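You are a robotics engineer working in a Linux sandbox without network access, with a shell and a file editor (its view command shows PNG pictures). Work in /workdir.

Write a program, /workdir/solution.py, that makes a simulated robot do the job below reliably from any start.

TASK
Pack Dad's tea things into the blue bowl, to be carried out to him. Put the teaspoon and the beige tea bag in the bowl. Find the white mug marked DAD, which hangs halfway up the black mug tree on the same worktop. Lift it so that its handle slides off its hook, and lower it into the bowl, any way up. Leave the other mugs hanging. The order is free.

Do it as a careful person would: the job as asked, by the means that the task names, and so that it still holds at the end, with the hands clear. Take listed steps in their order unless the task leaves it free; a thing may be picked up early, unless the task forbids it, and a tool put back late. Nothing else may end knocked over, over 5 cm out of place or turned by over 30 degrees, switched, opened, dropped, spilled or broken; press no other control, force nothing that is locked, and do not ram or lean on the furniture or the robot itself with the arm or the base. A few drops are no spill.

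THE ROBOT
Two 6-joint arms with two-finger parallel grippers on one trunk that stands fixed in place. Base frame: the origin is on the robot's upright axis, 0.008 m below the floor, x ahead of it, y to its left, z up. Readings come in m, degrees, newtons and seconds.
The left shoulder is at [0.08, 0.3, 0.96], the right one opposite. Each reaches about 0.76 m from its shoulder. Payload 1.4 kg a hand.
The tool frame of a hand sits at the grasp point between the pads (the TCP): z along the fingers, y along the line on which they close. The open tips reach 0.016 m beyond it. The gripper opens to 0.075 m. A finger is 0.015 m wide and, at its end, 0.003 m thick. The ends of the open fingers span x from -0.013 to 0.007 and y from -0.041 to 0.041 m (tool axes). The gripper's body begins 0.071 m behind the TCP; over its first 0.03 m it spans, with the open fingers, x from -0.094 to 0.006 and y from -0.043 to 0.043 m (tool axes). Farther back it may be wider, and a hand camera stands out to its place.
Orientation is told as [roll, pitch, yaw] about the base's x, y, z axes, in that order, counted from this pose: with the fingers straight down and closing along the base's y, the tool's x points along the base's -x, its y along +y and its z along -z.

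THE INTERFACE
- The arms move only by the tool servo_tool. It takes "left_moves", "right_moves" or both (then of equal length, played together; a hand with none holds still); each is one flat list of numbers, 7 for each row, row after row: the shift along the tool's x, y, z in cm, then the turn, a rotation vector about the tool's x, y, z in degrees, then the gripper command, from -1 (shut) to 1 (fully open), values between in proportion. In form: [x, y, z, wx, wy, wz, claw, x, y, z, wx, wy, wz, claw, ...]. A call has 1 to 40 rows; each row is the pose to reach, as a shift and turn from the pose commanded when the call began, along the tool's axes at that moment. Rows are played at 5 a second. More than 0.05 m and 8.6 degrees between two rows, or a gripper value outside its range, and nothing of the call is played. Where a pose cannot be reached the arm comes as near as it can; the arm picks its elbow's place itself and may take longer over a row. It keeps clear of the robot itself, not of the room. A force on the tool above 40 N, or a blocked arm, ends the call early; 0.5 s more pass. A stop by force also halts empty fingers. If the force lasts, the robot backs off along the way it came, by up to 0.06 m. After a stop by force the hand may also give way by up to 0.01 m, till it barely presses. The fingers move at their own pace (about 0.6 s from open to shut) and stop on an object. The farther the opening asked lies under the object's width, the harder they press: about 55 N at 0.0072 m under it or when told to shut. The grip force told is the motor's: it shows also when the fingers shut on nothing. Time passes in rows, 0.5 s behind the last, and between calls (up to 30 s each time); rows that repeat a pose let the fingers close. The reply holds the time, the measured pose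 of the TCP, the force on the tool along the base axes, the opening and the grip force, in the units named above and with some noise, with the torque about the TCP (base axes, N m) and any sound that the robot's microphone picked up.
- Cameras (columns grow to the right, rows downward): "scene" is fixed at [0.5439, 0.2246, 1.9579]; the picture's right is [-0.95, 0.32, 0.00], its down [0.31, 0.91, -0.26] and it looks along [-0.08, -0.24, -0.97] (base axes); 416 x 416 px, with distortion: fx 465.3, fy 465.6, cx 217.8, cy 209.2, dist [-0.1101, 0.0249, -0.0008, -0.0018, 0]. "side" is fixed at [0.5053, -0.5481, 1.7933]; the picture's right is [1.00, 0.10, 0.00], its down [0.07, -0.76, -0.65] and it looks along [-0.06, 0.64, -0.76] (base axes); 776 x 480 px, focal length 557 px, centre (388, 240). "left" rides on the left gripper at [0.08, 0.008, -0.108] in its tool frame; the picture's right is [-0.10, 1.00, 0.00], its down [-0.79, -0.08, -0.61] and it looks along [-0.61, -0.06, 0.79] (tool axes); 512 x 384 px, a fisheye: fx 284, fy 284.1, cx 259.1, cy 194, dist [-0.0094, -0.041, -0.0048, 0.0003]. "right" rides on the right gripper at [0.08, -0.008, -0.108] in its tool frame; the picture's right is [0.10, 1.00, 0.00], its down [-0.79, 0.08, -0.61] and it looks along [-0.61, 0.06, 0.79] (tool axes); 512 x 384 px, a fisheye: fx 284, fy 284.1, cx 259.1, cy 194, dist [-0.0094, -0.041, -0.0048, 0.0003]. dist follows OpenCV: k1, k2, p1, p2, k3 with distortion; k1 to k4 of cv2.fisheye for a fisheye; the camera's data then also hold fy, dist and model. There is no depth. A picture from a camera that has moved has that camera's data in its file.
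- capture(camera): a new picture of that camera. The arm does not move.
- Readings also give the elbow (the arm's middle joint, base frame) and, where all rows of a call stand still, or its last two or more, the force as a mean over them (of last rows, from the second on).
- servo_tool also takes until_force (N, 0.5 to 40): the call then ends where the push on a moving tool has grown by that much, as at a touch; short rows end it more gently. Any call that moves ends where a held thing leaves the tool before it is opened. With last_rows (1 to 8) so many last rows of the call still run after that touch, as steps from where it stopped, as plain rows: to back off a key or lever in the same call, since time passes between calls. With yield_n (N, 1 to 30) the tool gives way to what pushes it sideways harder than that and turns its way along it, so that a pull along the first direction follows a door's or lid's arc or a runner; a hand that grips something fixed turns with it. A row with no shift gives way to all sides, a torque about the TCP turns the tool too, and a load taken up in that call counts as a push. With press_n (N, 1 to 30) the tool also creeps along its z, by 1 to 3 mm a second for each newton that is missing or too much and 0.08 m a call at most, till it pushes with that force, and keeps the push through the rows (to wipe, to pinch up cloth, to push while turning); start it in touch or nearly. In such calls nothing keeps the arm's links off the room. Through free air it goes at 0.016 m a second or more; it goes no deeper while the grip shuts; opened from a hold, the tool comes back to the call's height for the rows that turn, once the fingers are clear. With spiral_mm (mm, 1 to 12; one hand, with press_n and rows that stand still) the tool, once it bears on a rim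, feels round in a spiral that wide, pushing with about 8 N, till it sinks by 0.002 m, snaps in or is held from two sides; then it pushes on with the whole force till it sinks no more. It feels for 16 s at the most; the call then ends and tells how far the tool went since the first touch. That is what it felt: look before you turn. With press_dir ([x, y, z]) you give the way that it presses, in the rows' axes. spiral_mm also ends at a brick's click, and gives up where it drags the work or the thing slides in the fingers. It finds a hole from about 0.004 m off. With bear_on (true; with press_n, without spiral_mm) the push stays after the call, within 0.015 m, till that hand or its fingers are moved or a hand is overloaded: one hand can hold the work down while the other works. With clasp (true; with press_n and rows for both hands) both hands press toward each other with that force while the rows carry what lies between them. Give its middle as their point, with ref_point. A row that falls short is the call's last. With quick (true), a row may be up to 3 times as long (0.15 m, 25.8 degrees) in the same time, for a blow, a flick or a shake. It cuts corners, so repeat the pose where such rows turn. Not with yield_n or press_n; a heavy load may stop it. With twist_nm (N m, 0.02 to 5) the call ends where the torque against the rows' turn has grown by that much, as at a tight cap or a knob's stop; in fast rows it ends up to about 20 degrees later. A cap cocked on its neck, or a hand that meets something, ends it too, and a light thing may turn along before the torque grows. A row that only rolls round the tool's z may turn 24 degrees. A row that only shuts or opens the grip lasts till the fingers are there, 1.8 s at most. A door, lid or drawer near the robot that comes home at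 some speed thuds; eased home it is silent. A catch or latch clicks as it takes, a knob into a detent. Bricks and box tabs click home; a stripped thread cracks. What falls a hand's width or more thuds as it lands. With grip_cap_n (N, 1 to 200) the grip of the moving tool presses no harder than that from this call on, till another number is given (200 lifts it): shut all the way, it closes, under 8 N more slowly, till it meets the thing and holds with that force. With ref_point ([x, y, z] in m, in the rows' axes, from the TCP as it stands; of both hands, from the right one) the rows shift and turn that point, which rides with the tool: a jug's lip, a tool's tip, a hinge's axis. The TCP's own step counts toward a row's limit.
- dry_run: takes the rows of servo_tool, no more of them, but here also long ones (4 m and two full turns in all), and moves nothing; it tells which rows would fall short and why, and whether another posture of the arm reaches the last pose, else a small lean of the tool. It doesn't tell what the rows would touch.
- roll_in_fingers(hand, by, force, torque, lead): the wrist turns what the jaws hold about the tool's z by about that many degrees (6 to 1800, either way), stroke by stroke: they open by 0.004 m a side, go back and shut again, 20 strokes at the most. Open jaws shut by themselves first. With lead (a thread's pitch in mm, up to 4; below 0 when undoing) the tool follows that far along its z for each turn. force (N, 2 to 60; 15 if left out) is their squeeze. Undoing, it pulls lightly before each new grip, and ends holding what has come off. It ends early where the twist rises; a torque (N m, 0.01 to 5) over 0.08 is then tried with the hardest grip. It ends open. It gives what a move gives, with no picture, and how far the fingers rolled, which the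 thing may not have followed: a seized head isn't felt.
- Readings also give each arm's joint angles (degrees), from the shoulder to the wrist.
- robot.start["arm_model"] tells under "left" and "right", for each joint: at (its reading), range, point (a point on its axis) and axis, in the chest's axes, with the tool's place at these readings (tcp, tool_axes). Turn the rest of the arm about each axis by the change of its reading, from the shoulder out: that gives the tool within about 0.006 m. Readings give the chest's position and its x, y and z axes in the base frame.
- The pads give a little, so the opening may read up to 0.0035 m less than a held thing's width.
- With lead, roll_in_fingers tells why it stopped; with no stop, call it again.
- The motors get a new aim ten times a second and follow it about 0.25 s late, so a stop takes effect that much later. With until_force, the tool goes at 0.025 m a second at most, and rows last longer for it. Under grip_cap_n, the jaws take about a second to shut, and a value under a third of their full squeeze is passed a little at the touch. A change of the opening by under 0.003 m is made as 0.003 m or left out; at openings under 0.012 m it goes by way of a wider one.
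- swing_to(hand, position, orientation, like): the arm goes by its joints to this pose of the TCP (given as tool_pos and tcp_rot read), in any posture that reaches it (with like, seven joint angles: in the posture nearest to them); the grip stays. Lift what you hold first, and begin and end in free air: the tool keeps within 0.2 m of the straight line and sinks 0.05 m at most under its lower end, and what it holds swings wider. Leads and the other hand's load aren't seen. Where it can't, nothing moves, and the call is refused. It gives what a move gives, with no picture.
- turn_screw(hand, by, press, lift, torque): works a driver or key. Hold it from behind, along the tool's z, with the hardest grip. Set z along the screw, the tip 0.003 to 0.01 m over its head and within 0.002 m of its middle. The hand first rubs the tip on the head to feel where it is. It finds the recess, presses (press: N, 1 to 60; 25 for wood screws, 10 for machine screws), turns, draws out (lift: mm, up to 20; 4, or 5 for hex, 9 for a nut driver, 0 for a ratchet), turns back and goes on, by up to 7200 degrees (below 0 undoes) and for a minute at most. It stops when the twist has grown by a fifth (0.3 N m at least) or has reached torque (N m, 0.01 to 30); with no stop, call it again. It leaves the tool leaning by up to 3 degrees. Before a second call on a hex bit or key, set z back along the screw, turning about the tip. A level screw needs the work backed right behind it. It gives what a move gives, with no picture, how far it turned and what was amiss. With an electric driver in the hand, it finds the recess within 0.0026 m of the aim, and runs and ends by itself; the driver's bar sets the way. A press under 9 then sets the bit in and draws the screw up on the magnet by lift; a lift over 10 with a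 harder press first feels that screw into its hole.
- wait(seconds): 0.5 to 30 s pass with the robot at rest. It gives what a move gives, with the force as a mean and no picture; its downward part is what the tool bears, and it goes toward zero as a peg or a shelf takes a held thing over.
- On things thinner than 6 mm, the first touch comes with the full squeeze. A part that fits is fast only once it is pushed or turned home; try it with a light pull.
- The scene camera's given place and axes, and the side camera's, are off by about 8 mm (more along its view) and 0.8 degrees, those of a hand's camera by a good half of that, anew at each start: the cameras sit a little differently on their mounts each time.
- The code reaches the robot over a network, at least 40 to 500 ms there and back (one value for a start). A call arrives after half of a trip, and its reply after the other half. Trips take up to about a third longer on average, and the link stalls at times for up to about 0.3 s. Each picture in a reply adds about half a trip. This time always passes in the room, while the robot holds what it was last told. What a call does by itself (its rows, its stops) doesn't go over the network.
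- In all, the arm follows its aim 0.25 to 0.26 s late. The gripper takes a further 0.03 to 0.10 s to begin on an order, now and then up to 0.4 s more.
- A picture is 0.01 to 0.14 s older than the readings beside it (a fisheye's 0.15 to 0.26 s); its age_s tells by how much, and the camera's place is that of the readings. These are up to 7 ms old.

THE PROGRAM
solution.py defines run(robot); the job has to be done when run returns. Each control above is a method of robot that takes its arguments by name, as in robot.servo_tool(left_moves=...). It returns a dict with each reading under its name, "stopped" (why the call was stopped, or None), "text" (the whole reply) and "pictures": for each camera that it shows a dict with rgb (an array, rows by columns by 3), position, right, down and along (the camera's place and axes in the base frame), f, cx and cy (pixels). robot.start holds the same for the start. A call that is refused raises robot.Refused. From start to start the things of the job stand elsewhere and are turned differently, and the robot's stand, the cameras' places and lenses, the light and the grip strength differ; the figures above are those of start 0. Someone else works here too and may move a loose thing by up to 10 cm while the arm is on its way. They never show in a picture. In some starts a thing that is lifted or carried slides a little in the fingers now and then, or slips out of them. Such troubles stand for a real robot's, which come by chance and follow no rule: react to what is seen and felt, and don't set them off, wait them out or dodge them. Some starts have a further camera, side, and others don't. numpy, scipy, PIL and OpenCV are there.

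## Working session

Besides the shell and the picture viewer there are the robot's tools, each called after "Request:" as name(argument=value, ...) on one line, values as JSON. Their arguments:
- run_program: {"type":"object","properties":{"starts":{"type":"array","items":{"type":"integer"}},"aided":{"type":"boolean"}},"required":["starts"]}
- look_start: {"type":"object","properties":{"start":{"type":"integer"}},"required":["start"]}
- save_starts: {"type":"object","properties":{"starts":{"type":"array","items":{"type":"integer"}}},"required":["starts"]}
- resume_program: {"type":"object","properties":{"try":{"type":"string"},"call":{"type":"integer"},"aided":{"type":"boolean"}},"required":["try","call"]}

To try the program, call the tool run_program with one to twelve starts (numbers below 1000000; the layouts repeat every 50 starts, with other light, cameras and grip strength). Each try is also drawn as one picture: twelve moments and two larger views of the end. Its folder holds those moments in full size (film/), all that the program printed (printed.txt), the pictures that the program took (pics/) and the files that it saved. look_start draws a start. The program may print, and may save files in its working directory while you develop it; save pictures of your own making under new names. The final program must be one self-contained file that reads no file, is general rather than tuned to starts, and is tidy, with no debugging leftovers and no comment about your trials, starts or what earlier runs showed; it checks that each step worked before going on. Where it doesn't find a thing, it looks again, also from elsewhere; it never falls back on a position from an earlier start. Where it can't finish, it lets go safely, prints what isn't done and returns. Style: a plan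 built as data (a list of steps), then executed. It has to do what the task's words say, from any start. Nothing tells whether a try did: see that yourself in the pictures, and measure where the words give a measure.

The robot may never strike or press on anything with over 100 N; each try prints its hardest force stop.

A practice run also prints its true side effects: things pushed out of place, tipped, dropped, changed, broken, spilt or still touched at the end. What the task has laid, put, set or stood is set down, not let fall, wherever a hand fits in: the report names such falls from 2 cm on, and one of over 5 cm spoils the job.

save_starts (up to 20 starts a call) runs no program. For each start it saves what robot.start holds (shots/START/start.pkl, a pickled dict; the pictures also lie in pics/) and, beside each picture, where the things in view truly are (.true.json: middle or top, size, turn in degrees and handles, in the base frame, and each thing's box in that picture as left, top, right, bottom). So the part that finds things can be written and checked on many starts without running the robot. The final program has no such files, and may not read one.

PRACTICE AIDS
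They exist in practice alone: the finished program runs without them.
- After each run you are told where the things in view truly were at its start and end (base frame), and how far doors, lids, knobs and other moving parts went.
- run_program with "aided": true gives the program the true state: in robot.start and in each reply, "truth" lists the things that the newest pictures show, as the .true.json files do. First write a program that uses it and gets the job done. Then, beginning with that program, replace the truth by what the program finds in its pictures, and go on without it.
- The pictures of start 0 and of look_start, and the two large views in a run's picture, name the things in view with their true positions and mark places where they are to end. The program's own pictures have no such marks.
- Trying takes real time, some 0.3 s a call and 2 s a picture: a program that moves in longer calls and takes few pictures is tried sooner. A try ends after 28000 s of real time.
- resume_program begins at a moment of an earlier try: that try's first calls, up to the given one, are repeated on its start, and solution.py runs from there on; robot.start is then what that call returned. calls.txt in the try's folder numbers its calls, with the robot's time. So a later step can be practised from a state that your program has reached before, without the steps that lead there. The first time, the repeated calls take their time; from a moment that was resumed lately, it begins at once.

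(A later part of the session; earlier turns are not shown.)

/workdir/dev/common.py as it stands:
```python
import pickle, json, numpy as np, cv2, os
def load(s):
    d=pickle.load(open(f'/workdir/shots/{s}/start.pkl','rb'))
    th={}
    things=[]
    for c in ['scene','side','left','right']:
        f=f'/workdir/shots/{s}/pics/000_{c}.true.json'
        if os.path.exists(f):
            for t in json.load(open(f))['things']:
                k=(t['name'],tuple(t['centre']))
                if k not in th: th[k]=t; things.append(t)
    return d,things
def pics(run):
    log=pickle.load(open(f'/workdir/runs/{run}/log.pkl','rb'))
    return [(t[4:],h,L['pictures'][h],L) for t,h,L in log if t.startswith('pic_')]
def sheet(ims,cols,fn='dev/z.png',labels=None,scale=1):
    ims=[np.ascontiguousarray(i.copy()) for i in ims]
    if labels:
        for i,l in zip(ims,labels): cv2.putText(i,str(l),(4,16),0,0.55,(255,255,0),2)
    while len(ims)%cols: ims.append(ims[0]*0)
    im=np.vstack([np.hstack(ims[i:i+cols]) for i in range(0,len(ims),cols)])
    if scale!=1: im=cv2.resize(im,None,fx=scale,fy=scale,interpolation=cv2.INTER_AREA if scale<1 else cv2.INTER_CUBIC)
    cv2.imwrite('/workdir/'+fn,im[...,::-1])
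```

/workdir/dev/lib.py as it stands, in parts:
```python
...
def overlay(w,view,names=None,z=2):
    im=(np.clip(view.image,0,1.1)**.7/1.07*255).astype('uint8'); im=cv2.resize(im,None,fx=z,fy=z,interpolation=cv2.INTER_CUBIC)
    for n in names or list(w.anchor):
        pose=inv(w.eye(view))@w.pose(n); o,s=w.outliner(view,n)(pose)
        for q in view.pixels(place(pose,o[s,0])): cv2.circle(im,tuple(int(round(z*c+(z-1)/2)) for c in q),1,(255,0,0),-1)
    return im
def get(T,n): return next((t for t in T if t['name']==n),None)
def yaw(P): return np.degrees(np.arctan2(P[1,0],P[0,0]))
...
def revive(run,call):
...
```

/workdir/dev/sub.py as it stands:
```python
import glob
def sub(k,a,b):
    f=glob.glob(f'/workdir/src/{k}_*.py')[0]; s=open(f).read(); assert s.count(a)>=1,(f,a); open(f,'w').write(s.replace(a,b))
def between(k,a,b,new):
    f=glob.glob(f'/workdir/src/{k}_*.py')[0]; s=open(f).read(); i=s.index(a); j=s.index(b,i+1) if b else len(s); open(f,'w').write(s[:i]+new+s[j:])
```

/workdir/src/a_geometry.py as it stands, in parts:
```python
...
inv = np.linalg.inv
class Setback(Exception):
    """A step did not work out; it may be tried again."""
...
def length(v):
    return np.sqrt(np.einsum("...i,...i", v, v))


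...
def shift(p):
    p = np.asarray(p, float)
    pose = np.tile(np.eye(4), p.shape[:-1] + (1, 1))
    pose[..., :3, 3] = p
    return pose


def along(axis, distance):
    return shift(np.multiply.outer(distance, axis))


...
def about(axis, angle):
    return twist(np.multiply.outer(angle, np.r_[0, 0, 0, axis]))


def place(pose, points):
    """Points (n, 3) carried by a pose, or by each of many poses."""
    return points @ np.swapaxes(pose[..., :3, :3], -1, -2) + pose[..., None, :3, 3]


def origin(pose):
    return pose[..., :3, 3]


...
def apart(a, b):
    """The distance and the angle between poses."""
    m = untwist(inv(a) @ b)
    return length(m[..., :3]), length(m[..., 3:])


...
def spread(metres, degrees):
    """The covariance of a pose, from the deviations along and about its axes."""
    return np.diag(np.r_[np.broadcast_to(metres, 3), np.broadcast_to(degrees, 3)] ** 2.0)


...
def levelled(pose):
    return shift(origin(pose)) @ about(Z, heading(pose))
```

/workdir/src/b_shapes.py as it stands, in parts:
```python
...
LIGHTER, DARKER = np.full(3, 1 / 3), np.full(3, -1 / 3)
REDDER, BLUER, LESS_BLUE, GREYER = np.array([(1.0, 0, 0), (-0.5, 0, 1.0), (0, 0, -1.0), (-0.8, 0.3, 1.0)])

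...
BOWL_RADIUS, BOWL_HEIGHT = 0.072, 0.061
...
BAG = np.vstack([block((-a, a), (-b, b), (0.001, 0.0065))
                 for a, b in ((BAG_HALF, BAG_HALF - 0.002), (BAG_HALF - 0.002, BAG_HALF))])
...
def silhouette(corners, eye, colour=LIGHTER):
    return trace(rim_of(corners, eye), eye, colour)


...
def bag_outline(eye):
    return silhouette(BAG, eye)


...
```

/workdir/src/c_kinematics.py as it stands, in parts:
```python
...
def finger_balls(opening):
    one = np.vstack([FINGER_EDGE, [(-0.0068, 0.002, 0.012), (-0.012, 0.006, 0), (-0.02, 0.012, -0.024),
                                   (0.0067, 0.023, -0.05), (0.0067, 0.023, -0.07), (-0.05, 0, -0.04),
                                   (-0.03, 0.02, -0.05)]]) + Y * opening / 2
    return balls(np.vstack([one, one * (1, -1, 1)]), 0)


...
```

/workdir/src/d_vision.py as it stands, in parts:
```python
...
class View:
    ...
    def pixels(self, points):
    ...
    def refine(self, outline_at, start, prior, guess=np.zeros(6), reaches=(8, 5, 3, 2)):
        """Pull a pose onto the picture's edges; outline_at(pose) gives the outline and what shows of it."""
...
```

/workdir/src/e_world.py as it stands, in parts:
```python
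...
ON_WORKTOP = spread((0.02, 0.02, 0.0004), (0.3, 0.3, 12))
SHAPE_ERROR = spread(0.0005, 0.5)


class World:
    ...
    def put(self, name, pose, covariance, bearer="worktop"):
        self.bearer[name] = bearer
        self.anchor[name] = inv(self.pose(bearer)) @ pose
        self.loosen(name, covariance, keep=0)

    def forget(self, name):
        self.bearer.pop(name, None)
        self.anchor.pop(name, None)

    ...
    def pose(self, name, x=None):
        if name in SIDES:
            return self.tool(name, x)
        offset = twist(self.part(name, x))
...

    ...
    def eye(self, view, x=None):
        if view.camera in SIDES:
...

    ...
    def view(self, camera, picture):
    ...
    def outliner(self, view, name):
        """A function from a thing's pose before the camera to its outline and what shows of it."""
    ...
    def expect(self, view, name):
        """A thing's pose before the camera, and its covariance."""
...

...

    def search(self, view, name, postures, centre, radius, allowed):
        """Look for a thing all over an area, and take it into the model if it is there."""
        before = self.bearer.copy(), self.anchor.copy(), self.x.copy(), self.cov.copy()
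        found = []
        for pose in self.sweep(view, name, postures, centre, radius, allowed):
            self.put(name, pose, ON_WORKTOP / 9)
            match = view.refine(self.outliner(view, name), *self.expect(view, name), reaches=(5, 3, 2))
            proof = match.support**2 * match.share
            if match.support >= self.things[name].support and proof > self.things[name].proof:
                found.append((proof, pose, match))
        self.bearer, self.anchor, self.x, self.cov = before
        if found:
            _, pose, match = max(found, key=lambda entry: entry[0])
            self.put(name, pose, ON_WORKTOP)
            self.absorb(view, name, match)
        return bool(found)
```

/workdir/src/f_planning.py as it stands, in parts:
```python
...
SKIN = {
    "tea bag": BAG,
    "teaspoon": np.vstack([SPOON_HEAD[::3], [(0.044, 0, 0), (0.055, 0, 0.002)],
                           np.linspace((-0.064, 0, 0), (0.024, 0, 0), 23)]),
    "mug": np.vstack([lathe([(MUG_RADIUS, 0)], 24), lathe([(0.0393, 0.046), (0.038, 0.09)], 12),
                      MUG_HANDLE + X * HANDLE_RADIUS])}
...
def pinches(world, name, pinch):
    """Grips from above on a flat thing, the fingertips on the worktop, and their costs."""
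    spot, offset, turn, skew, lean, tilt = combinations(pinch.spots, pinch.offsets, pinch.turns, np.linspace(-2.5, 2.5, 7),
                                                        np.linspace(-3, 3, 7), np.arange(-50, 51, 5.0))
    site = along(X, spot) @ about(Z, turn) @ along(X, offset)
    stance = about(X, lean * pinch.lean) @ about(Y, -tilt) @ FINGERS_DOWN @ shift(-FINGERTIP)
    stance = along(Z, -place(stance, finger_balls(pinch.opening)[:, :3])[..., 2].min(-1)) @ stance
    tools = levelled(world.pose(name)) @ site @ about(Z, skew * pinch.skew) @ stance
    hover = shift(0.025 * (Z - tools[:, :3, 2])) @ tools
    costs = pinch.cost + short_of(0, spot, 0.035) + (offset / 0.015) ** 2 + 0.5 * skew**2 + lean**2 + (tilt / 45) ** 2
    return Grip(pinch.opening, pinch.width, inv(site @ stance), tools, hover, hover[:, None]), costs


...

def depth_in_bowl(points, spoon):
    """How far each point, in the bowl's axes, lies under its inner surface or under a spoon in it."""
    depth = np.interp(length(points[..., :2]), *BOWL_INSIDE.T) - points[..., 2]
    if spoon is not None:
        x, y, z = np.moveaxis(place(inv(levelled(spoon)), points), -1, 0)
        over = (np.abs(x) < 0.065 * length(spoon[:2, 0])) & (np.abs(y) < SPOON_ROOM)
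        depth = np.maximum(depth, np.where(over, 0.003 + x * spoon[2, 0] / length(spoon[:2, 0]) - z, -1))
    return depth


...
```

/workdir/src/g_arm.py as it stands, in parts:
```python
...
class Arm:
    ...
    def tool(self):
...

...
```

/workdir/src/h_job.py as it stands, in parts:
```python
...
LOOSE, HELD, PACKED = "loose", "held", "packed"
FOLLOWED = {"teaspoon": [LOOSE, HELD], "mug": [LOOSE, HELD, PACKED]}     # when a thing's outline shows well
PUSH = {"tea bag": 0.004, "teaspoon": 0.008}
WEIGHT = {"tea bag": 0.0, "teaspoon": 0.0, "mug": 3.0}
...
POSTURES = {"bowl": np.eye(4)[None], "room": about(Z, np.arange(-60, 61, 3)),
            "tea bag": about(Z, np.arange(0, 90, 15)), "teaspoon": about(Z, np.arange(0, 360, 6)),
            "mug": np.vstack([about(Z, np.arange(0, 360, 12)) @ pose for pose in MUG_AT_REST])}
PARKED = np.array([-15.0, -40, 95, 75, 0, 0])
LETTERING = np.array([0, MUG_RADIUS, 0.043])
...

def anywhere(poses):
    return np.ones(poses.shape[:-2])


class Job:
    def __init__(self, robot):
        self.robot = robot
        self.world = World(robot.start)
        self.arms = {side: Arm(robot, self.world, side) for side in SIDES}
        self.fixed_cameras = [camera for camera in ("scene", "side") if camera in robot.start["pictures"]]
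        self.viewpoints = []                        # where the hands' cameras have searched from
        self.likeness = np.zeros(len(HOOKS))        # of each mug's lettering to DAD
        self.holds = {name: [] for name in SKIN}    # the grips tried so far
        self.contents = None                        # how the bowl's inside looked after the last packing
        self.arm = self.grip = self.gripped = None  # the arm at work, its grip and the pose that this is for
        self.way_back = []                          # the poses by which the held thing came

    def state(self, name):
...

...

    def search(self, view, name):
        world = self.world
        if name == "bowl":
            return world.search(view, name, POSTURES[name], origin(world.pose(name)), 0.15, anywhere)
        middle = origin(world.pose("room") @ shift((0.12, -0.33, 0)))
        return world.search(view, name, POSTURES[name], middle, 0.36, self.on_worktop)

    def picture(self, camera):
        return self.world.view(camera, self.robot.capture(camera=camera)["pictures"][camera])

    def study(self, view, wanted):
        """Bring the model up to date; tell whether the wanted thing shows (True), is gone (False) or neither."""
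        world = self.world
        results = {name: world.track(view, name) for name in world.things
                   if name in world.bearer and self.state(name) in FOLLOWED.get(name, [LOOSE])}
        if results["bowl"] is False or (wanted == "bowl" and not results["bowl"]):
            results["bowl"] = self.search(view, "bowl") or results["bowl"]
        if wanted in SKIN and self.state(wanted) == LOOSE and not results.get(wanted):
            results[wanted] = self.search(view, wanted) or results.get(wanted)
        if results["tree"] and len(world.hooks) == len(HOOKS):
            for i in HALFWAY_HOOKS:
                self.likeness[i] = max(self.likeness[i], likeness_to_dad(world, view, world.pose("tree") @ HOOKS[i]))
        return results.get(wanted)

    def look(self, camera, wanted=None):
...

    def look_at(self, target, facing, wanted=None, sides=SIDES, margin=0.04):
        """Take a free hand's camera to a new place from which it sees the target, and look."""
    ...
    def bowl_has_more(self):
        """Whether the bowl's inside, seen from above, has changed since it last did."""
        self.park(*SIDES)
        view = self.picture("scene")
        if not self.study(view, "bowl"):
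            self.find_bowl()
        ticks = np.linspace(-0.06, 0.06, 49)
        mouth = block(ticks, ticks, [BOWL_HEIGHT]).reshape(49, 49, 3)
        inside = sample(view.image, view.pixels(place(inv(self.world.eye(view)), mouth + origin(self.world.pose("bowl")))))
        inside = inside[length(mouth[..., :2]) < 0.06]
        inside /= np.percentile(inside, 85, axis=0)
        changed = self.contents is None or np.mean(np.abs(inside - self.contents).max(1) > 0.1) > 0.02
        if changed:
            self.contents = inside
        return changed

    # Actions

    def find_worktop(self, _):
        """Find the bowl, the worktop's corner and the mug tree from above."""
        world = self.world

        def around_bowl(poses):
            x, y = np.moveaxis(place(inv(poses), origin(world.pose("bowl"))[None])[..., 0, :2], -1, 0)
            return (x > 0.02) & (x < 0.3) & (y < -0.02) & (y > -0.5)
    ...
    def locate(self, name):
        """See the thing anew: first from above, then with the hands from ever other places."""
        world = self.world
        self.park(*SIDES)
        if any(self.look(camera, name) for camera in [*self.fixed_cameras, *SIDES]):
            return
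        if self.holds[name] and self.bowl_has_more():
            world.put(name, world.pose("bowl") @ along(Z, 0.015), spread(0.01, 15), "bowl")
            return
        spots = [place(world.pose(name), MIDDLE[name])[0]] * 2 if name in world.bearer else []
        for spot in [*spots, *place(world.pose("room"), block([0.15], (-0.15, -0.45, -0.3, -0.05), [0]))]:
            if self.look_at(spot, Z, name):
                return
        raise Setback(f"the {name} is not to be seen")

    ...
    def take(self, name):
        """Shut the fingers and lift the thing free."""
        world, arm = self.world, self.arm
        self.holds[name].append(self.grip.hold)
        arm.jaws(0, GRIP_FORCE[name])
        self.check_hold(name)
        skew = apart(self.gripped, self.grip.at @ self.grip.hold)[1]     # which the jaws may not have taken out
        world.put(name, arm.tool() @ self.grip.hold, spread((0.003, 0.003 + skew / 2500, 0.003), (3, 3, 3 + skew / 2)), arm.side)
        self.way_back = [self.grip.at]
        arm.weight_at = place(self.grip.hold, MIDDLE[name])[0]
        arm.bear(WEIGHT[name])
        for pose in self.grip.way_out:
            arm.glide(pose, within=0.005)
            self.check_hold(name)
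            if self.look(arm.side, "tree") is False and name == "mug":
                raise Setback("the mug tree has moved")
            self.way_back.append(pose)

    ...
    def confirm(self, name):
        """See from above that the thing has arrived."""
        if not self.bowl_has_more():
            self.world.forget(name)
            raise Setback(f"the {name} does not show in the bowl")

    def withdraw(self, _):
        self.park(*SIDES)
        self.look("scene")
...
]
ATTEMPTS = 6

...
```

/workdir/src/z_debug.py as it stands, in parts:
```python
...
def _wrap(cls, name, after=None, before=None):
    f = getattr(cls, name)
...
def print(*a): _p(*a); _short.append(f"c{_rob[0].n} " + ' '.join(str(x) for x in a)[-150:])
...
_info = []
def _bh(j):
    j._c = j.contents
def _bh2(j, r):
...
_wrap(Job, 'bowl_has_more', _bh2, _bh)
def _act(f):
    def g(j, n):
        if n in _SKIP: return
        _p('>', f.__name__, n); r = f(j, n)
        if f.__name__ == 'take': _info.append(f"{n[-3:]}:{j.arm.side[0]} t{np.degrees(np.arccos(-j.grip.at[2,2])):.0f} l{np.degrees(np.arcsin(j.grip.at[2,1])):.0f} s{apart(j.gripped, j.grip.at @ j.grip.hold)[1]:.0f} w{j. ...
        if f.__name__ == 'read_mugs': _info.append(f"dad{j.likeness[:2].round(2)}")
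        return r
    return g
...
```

View /workdir/dev/z.jpg

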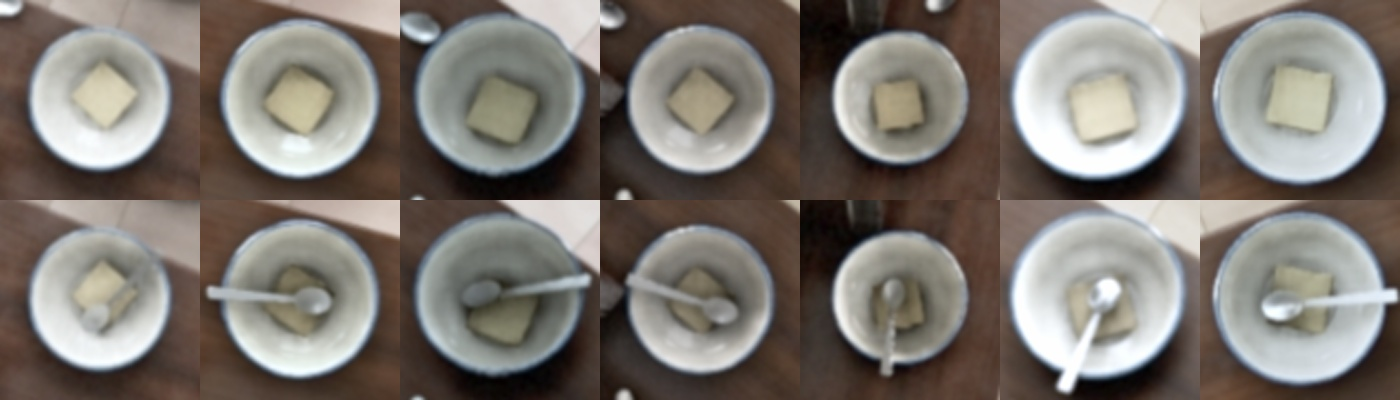

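```bash
cd /workdir/dev && cat > e2.py <<'E'
from sub import *
sub('e','def search(self, view, name, postures, centre, radius, allowed):','def search(self, view, name, postures, centre, radius, allowed=anywhere, doubt=ON_WORKTOP):')
sub('e','self.put(name, pose, ON_WORKTOP / 9)','self.put(name, pose, doubt / 9)')
sub('e','self.put(name, pose, ON_WORKTOP)','self.put(name, pose, doubt)')
sub('e','''SHAPE_ERROR = spread(0.0005, 0.5)
''','''IN_BOWL = spread((0.012, 0.012, 0.006), 12)
SHAPE_ERROR = spread(0.0005, 0.5)


def anywhere(poses):
    return np.ones(poses.shape[:-2])
''')
sub('h','''def anywhere(poses):
    return np.ones(poses.shape[:-2])


''','')
sub('h',', anywhere)',')')
E
python3 e2.py; cat > u9.py <<'E'
from lib import *
import lib
ims=[]
PB={'tea bag':along(Z,.007)@about(Z,np.arange(0,90,15)),'teaspoon':np.vstack([along(Z,.038)@about(Z,np.arange(0,360,6))@about(Y,p) for p in (0,30)])}
for run,c1,c2 in (('1',42,92),('17',40,117),('2',41,77),('22',40,83),('38',41,78),('43',34,147),('7',42,76)):
    for c,n in ((c1,'tea bag'),(c2,'teaspoon'),(c1,'teaspoon')):
        w,v,L=revive('015_start'+run,c); p=v.pixels(place(inv(w.eye(v)),origin(w.pose('bowl'))[None]+.04*Z))[0]
        w.things[n]=w.things[n]._replace(support=.2,proof=.05)
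        if n=='tea bag' and len(sys.argv)>1: w.things[n]=w.things[n]._replace(outline=lambda e:silhouette(BAG,e,np.array(eval(sys.argv[1]))))
        w.forget(n); r=w.search(v,n,PB[n],origin(w.pose('bowl')),.04,doubt=IN_BOWL)
        if r:
            m=v.refine(w.outliner(v,n),*w.expect(v,n),reaches=(3,2)); T=get(L['truth'],n); B=get(L['truth'],'cereal bowl')
            e=origin(w.pose(n))+.0035*Z-origin(w.pose('bowl'))-(np.array(T['centre'])-B['centre']+.0305*Z) if T else np.zeros(3)
            print(run,n,c,f"{m.support:.2f}/{m.share:.2f}",(e*1000).round(),round(yaw(w.pose(n))),T and T['yaw'],round(np.degrees(np.arccos(w.pose(n)[2,2]))),T and T['tilt'])
        else: print(run,n,c,'-')
        ims.append(cv2.getRectSubPix(overlay(w,v,[n] if r else ['bowl']),(180,180),tuple(map(float,2*p))))
sheet(ims[0::3]+ims[1::3],7,'dev/z.jpg')
E
python3 u9.py; python3 u9.py "(.8,.4,-.8)" | grep bag
```

```text
1 tea bag 42 1.00/1.00 [-2. -1. -3.] 75 165.0 0 7
1 teaspoon 92 0.42/0.68 [51. 14.  2.] 136 -19.0 30 29
1 teaspoon 42 -
17 tea bag 40 0.82/1.00 [-1.  1. -0.] 74 73.0 0 0
17 teaspoon 117 1.00/1.00 [-0.  0. -4.] 105 104.0 28 26
17 teaspoon 40 0.20/0.74 [-31. 182.  38.] 109 107.0 0 0
2 tea bag 41 -
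2 teaspoon 77 -
2 teaspoon 41 -
22 tea bag 40 0.94/1.00 [-0.  1. -0.] 0 -92.0 0 0
22 teaspoon 83 1.00/1.00 [0. 0. 3.] 110 111.0 29 28
22 teaspoon 40 0.44/0.64 [ 29. 194.  39.] 96 111.0 32 0
38 tea bag 41 0.88/1.00 [ 2.  3. -0.] 74 -107.0 0 0
38 teaspoon 78 0.93/1.00 [ 1.  1. -6.] -31 -32.0 28 27
38 teaspoon 41 0.45/0.71 [-134.  185.   38.] -130 103.0 32 0
43 tea bag 34 -
43 teaspoon 147 1.00/0.96 [-0. -3. -5.] -117 -120.0 29 28
43 teaspoon 34 0.35/0.71 [-83. 191.  39.] 164 -141.0 30 0
7 tea bag 42 0.94/1.00 [-2.  1. -0.] 60 -119.0 0 0
7 teaspoon 76 1.00/1.00 [-0. -0. -3.] -105 -105.0 26 25
7 teaspoon 42 -
1 tea bag 42 1.00/1.00 [-2. -1. -3.] -9 165.0 0 7
17 tea bag 40 0.94/1.00 [-1.  1. -0.] 74 73.0 0 0
2 tea bag 41 -
22 tea bag 40 1.00/1.00 [-0.  1. -0.] -1 -92.0 0 0
38 tea bag 41 0.94/1.00 [1. 3. 0.] 74 -107.0 0 0
43 tea bag 34 0.94/1.00 [-1. -2. -0.] 0 -179.0 2 0
7 tea bag 42 0.94/1.00 [-2.  0. -0.] 60 -119.0 0 0
```

```bash
cd /workdir/dev && cat > e3.py <<'E'
from sub import *
sub('b','REDDER, BLUER, LESS_BLUE, GREYER = np.array([(1.0, 0, 0), (-0.5, 0, 1.0), (0, 0, -1.0), (-0.8, 0.3, 1.0)])','REDDER, BLUER, BEIGER, GREYER = np.array([(1.0, 0, 0), (-0.5, 0, 1.0), (0.7, 0.7, -0.7), (-0.8, 0.3, 1.0)])')
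sub('b','return silhouette(BAG, eye)','return silhouette(BAG, eye, BEIGER)')
sub('e','allowed=anywhere, doubt=ON_WORKTOP):','allowed=anywhere, doubt=ON_WORKTOP, bearer="worktop"):')
sub('e','self.put(name, pose, doubt)','self.put(name, pose, doubt, bearer)')
sub('h','''FOLLOWED = {"teaspoon": [LOOSE, HELD], "mug": [LOOSE, HELD, PACKED]}     # when a thing's outline shows well
''','')
sub('h','''                   if name in world.bearer and self.state(name) in FOLLOWED.get(name, [LOOSE])}''','''                   if name in world.bearer and (name != "tea bag" or self.state(name) == LOOSE)}''')
sub('h','''PARKED = ''','''POSTURES_IN_BOWL = {"tea bag": along(Z, 0.007) @ POSTURES["tea bag"],
                    "teaspoon": np.vstack([along(Z, 0.04) @ POSTURES["teaspoon"] @ about(Y, pitch) for pitch in (0, 28)])}
PARKED = ''')
between('h','    def search(self, view, name):','    def picture(','''    def search(self, view, name):
        """Look for a thing all over the worktop and, once it has been lifted, in the bowl."""
        world = self.world
        bowl, packed = origin(world.pose("bowl")), self.state(name) == PACKED
        if name == "bowl":
            return world.search(view, name, POSTURES[name], bowl, 0.15)
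        if self.holds[name] and world.search(view, name, POSTURES_IN_BOWL.get(name, []), bowl, 0.05,
                                             doubt=IN_BOWL, bearer="bowl" if packed else "worktop"):
            return True
        middle = origin(world.pose("room") @ shift((0.12, -0.33, 0)))
        return not packed and world.search(view, name, POSTURES[name], middle, 0.36, self.on_worktop)

''')
sub('h','if wanted in SKIN and self.state(wanted) == LOOSE and not','if wanted in SKIN and self.state(wanted) != HELD and not')
sub('h','''        self.contents = None                        # how the bowl's inside looked after the last packing
''','''        self.inside = self.contents = None          # how the bowl's inside looked last, and after the last packing
''')
sub('h','''has changed since it last did."""''','''has changed since the last packing."""''')
between('h','        inside /= np.percentile','    # Actions','''        self.inside = inside / np.percentile(inside, 85, axis=0)
        if self.contents is None:
            self.contents = self.inside
        return np.mean(np.abs(self.inside - self.contents).max(1) > 0.1) > 0.04

''')
sub('h','''            world.put(name, world.pose("bowl") @ along(Z, 0.015), spread(0.01, 15), "bowl")
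            return
''','''            if not any(self.look_at(origin(world.pose("bowl")) + 0.02 * Z, Z, name) for _ in range(2)):
                world.put(name, world.pose("bowl") @ along(Z, 0.015), spread(0.01, 15), "bowl")
            return
''')
sub('h','''            raise Setback(f"the {name} does not show in the bowl")
''','''            raise Setback(f"the {name} does not show in the bowl")
        self.contents = self.inside
        self.look("scene", name)
''')
between('h','        skew = apart(self.gripped','        self.way_back = [self.grip.at]','''        pose = arm.tool() @ self.grip.hold
        pose[2, 3] = np.clip(pose[2, 3], self.gripped[2, 3] - 0.003, self.gripped[2, 3] + 0.003)
        skew = apart(self.gripped, pose)[1]     # which the jaws may not have taken out
        world.put(name, pose, spread((0.003, 0.003 + skew / 2500, 0.003), (3, 3, 3 + skew / 2)), arm.side)
''')
sub('h','''            if self.look(arm.side, "tree") is False and name == "mug":
                raise Setback("the mug tree has moved")
''','''            if name == "mug" and self.look(arm.side, "tree") is False:
                raise Setback("the mug tree has moved")
            if name == "teaspoon" and self.look(arm.side, name) is False and len(self.holds[name]) < 4:
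                raise Setback("the teaspoon has turned in the fingers")
''')
sub('h','ATTEMPTS = 6','ATTEMPTS = 10')
sub('f','''    tools = levelled(world.pose(name)) @ site @ about(Z, skew * pinch.skew) @ stance
''','''    tools = world.pose(name) @ site @ about(Z, skew * pinch.skew) @ stance
    from_bowl = inv(world.pose("bowl"))
    if length(origin(from_bowl @ world.pose(name))[:2]) < BOWL_RADIUS:
        tools = along(Z, np.maximum(depth_in_bowl(place(from_bowl @ tools, fingers)).max(-1) + 0.003, 0)) @ tools
''')
sub('f','''    stance = along(Z, -place(stance, finger_balls(pinch.opening)[:, :3])[..., 2].min(-1)) @ stance
''','''    fingers = finger_balls(pinch.opening)[:, :3]
    stance = along(Z, -place(stance, fingers)[..., 2].min(-1)) @ stance
''')
sub('f','def depth_in_bowl(points, spoon):','def depth_in_bowl(points, spoon=None):')
sub('f','the fingertips on the worktop, and','the fingertips level with its underside, and')
between('z','def _bh(j):','def _act(f):','''def _bh2(j, r): _info.append(f"chg{np.mean(np.abs(j.inside - j.contents).max(1) > 0.1):.2f}")
_wrap(Job, 'bowl_has_more', _bh2)
''')
E
python3 e3.py; cat u4.py | head -30; ./par u4.py | cut -c1-120 | head -60
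```

```text
from lib import *
class R:
    def __init__(s,st): s.start=st
    def capture(s,camera): return s.start
def stats(w,v,name,j):
    before = w.bearer.copy(), w.anchor.copy(), w.x.copy(), w.cov.copy(); out=[]
    true=w.pose(name) if name in w.anchor else np.eye(4)
    for pose in w.sweep(v,name,POSTURES[name],origin(w.pose("room") @ shift((0.12, -0.33, 0))),.36,lambda P:j.on_worktop(P)&(length(origin(P)-origin(true))>.09))+[true]:
        w.put(name,pose,ON_WORKTOP/9); oa=w.outliner(v,name); m=v.refine(oa,*w.expect(v,name),reaches=(5,3,2))
        o,sh=oa(m.pose)
        if sh.sum()<5: out.append((0,0,0,0)); continue
        px,nm=v.normals(m.pose,o[sh]); c=sample(v.image,px+3.5*nm)
        out.append((m.support,m.share,np.mean((c[:,0]>1.15*c[:,2])&(c[:,2]<.45)),np.median(c[:,0]/c[:,2])))
    w.bearer,w.anchor,w.x,w.cov=before
    f=[o for o in out[:-1] if o[1]>.35 and o[0]>.5]
    return 'T'+','.join('%.2f'%x for x in out[-1])+' F'+' '.join(','.join('%.2f'%x for x in o[:3]) for o in sorted(f)[::-1][:2])
for s in [int(a) for a in sys.argv[1:]]:
    st,T=load(s); j=Job(R(st))
    try: j.find_worktop(None)
    except Setback as e: print(s,e); continue
    w=j.world; v=w.view('scene',st['pictures']['scene']); e=origin(w.pose('bowl'))-get(T,'cereal bowl')['centre']
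    err=[int(1000*length((origin(w.pose(n))-get(T,n)['centre']-e)[:2])) if n in w.anchor else None for n in('tea bag','teaspoon')]
    print(s,err,'tree' in j.seen,'bag',stats(w,v,'tea bag',j),'| sp',stats(w,v,'teaspoon',j),flush=True)Traceback (most recent call last):
  File "/workdir/dev/u4.py", line 23, in <module>
    print(s,err,'tree' in j.seen,'bag',stats(w,v,'tea bag',j),'| sp',stats(w,v,'teaspoon',j),flush=True)
                          ^^^^^^
AttributeError: 'Job' object has no attribute 'seen'
Traceback (most recent call last):
  File "/workdir/dev/u4.py", line 23, in <module>
    print(s,err,'tree' in j.seen,'bag',stats(w,v,'tea bag',j),'| sp',stats(w,v,'teaspoon',j),flush=True)
                          ^^^^^^
AttributeError: 'Job' object has no attribute 'seen'
```

```bash
cd /workdir/dev && cat > u4.py <<'E'
from lib import *
class R:
    def __init__(s,st): s.start=st
    def capture(s,camera): return s.start
for s in [int(a) for a in sys.argv[1:]]:
    st,T=load(s); out=[]
    for mix in (LIGHTER,BEIGER):
        j=Job(R(st)); w=j.world; w.things['tea bag']=w.things['tea bag']._replace(outline=lambda e:silhouette(BAG,e,mix))
        j.find_worktop(None); n='tea bag'
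        v=w.view('scene',st['pictures']['scene']); e=origin(w.pose('bowl'))-get(T,'cereal bowl')['centre']
        out.append(f"{1000*length((origin(w.pose(n))-get(T,n)['centre']-e)[:2]):.0f}:{v.refine(w.outliner(v,n),*w.expect(v,n),reaches=(3,2)).support:.2f}" if n in w.anchor else '-')
    print(s,*out,end=' | \n',flush=True)
E
./par u4.py | tr -d '\n'; cd ..; ./mk
```

```text
0 5:1.00 5:1.00 | 1 3:1.00 3:1.00 | 2 - 2:0.92 | 3 2:1.00 2:1.00 | 4 1:1.00 1:1.00 | 5 4:1.00 4:1.00 | 6 2:1.00 2:1.00 | 7 2:1.00 1:1.00 | 8 2:1.00 2:1.00 | 9 6:1.00 7:1.00 | 10 2:1.00 2:1.00 | 11 3:0.94 3:1.00 | 12 2:1.00 2:1.00 | 13 3:1.00 3:1.00 | 14 2:1.00 2:1.00 | 15 2:1.00 2:1.00 | 16 2:1.00 2:1.00 | 17 1:0.88 1:0.88 | 18 3:1.00 3:1.00 | 19 2:1.00 2:1.00 | 20 3:1.00 3:1.00 | 21 2:1.00 2:1.00 | 22 0:1.00 0:1.00 | 23 2:1.00 2:1.00 | 24 1:1.00 1:1.00 | 25 2:1.00 2:1.00 | 26 2:1.00 2:1.00 | 27 3:0.88 3:0.88 | 28 2:1.00 2:1.00 | 29 1:1.00 1:1.00 | 30 1:1.00 1:1.00 | 31 5:1.00 5:1.00 | 32 3:1.00 3:1.00 | 33 1:1.00 1:1.00 | 34 4:1.00 4:1.00 | 35 3:1.00 3:1.00 | 36 3:1.00 3:1.00 | 37 3:1.00 3:1.00 | 38 1:1.00 1:1.00 | 39 1:1.00 1:1.00 | 40 4:0.94 4:0.94 | 41 3:1.00 3:1.00 | 42 3:1.00 3:1.00 | 43 2:1.00 2:1.00 | 44 5:1.00 5:1.00 | 45 4:1.00 4:1.00 | 46 2:1.00 2:1.00 | 47 2:0.94 2:1.00 | 48 3:1.00 3:1.00 | 49 2:1.00 3:1.00 | 
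```

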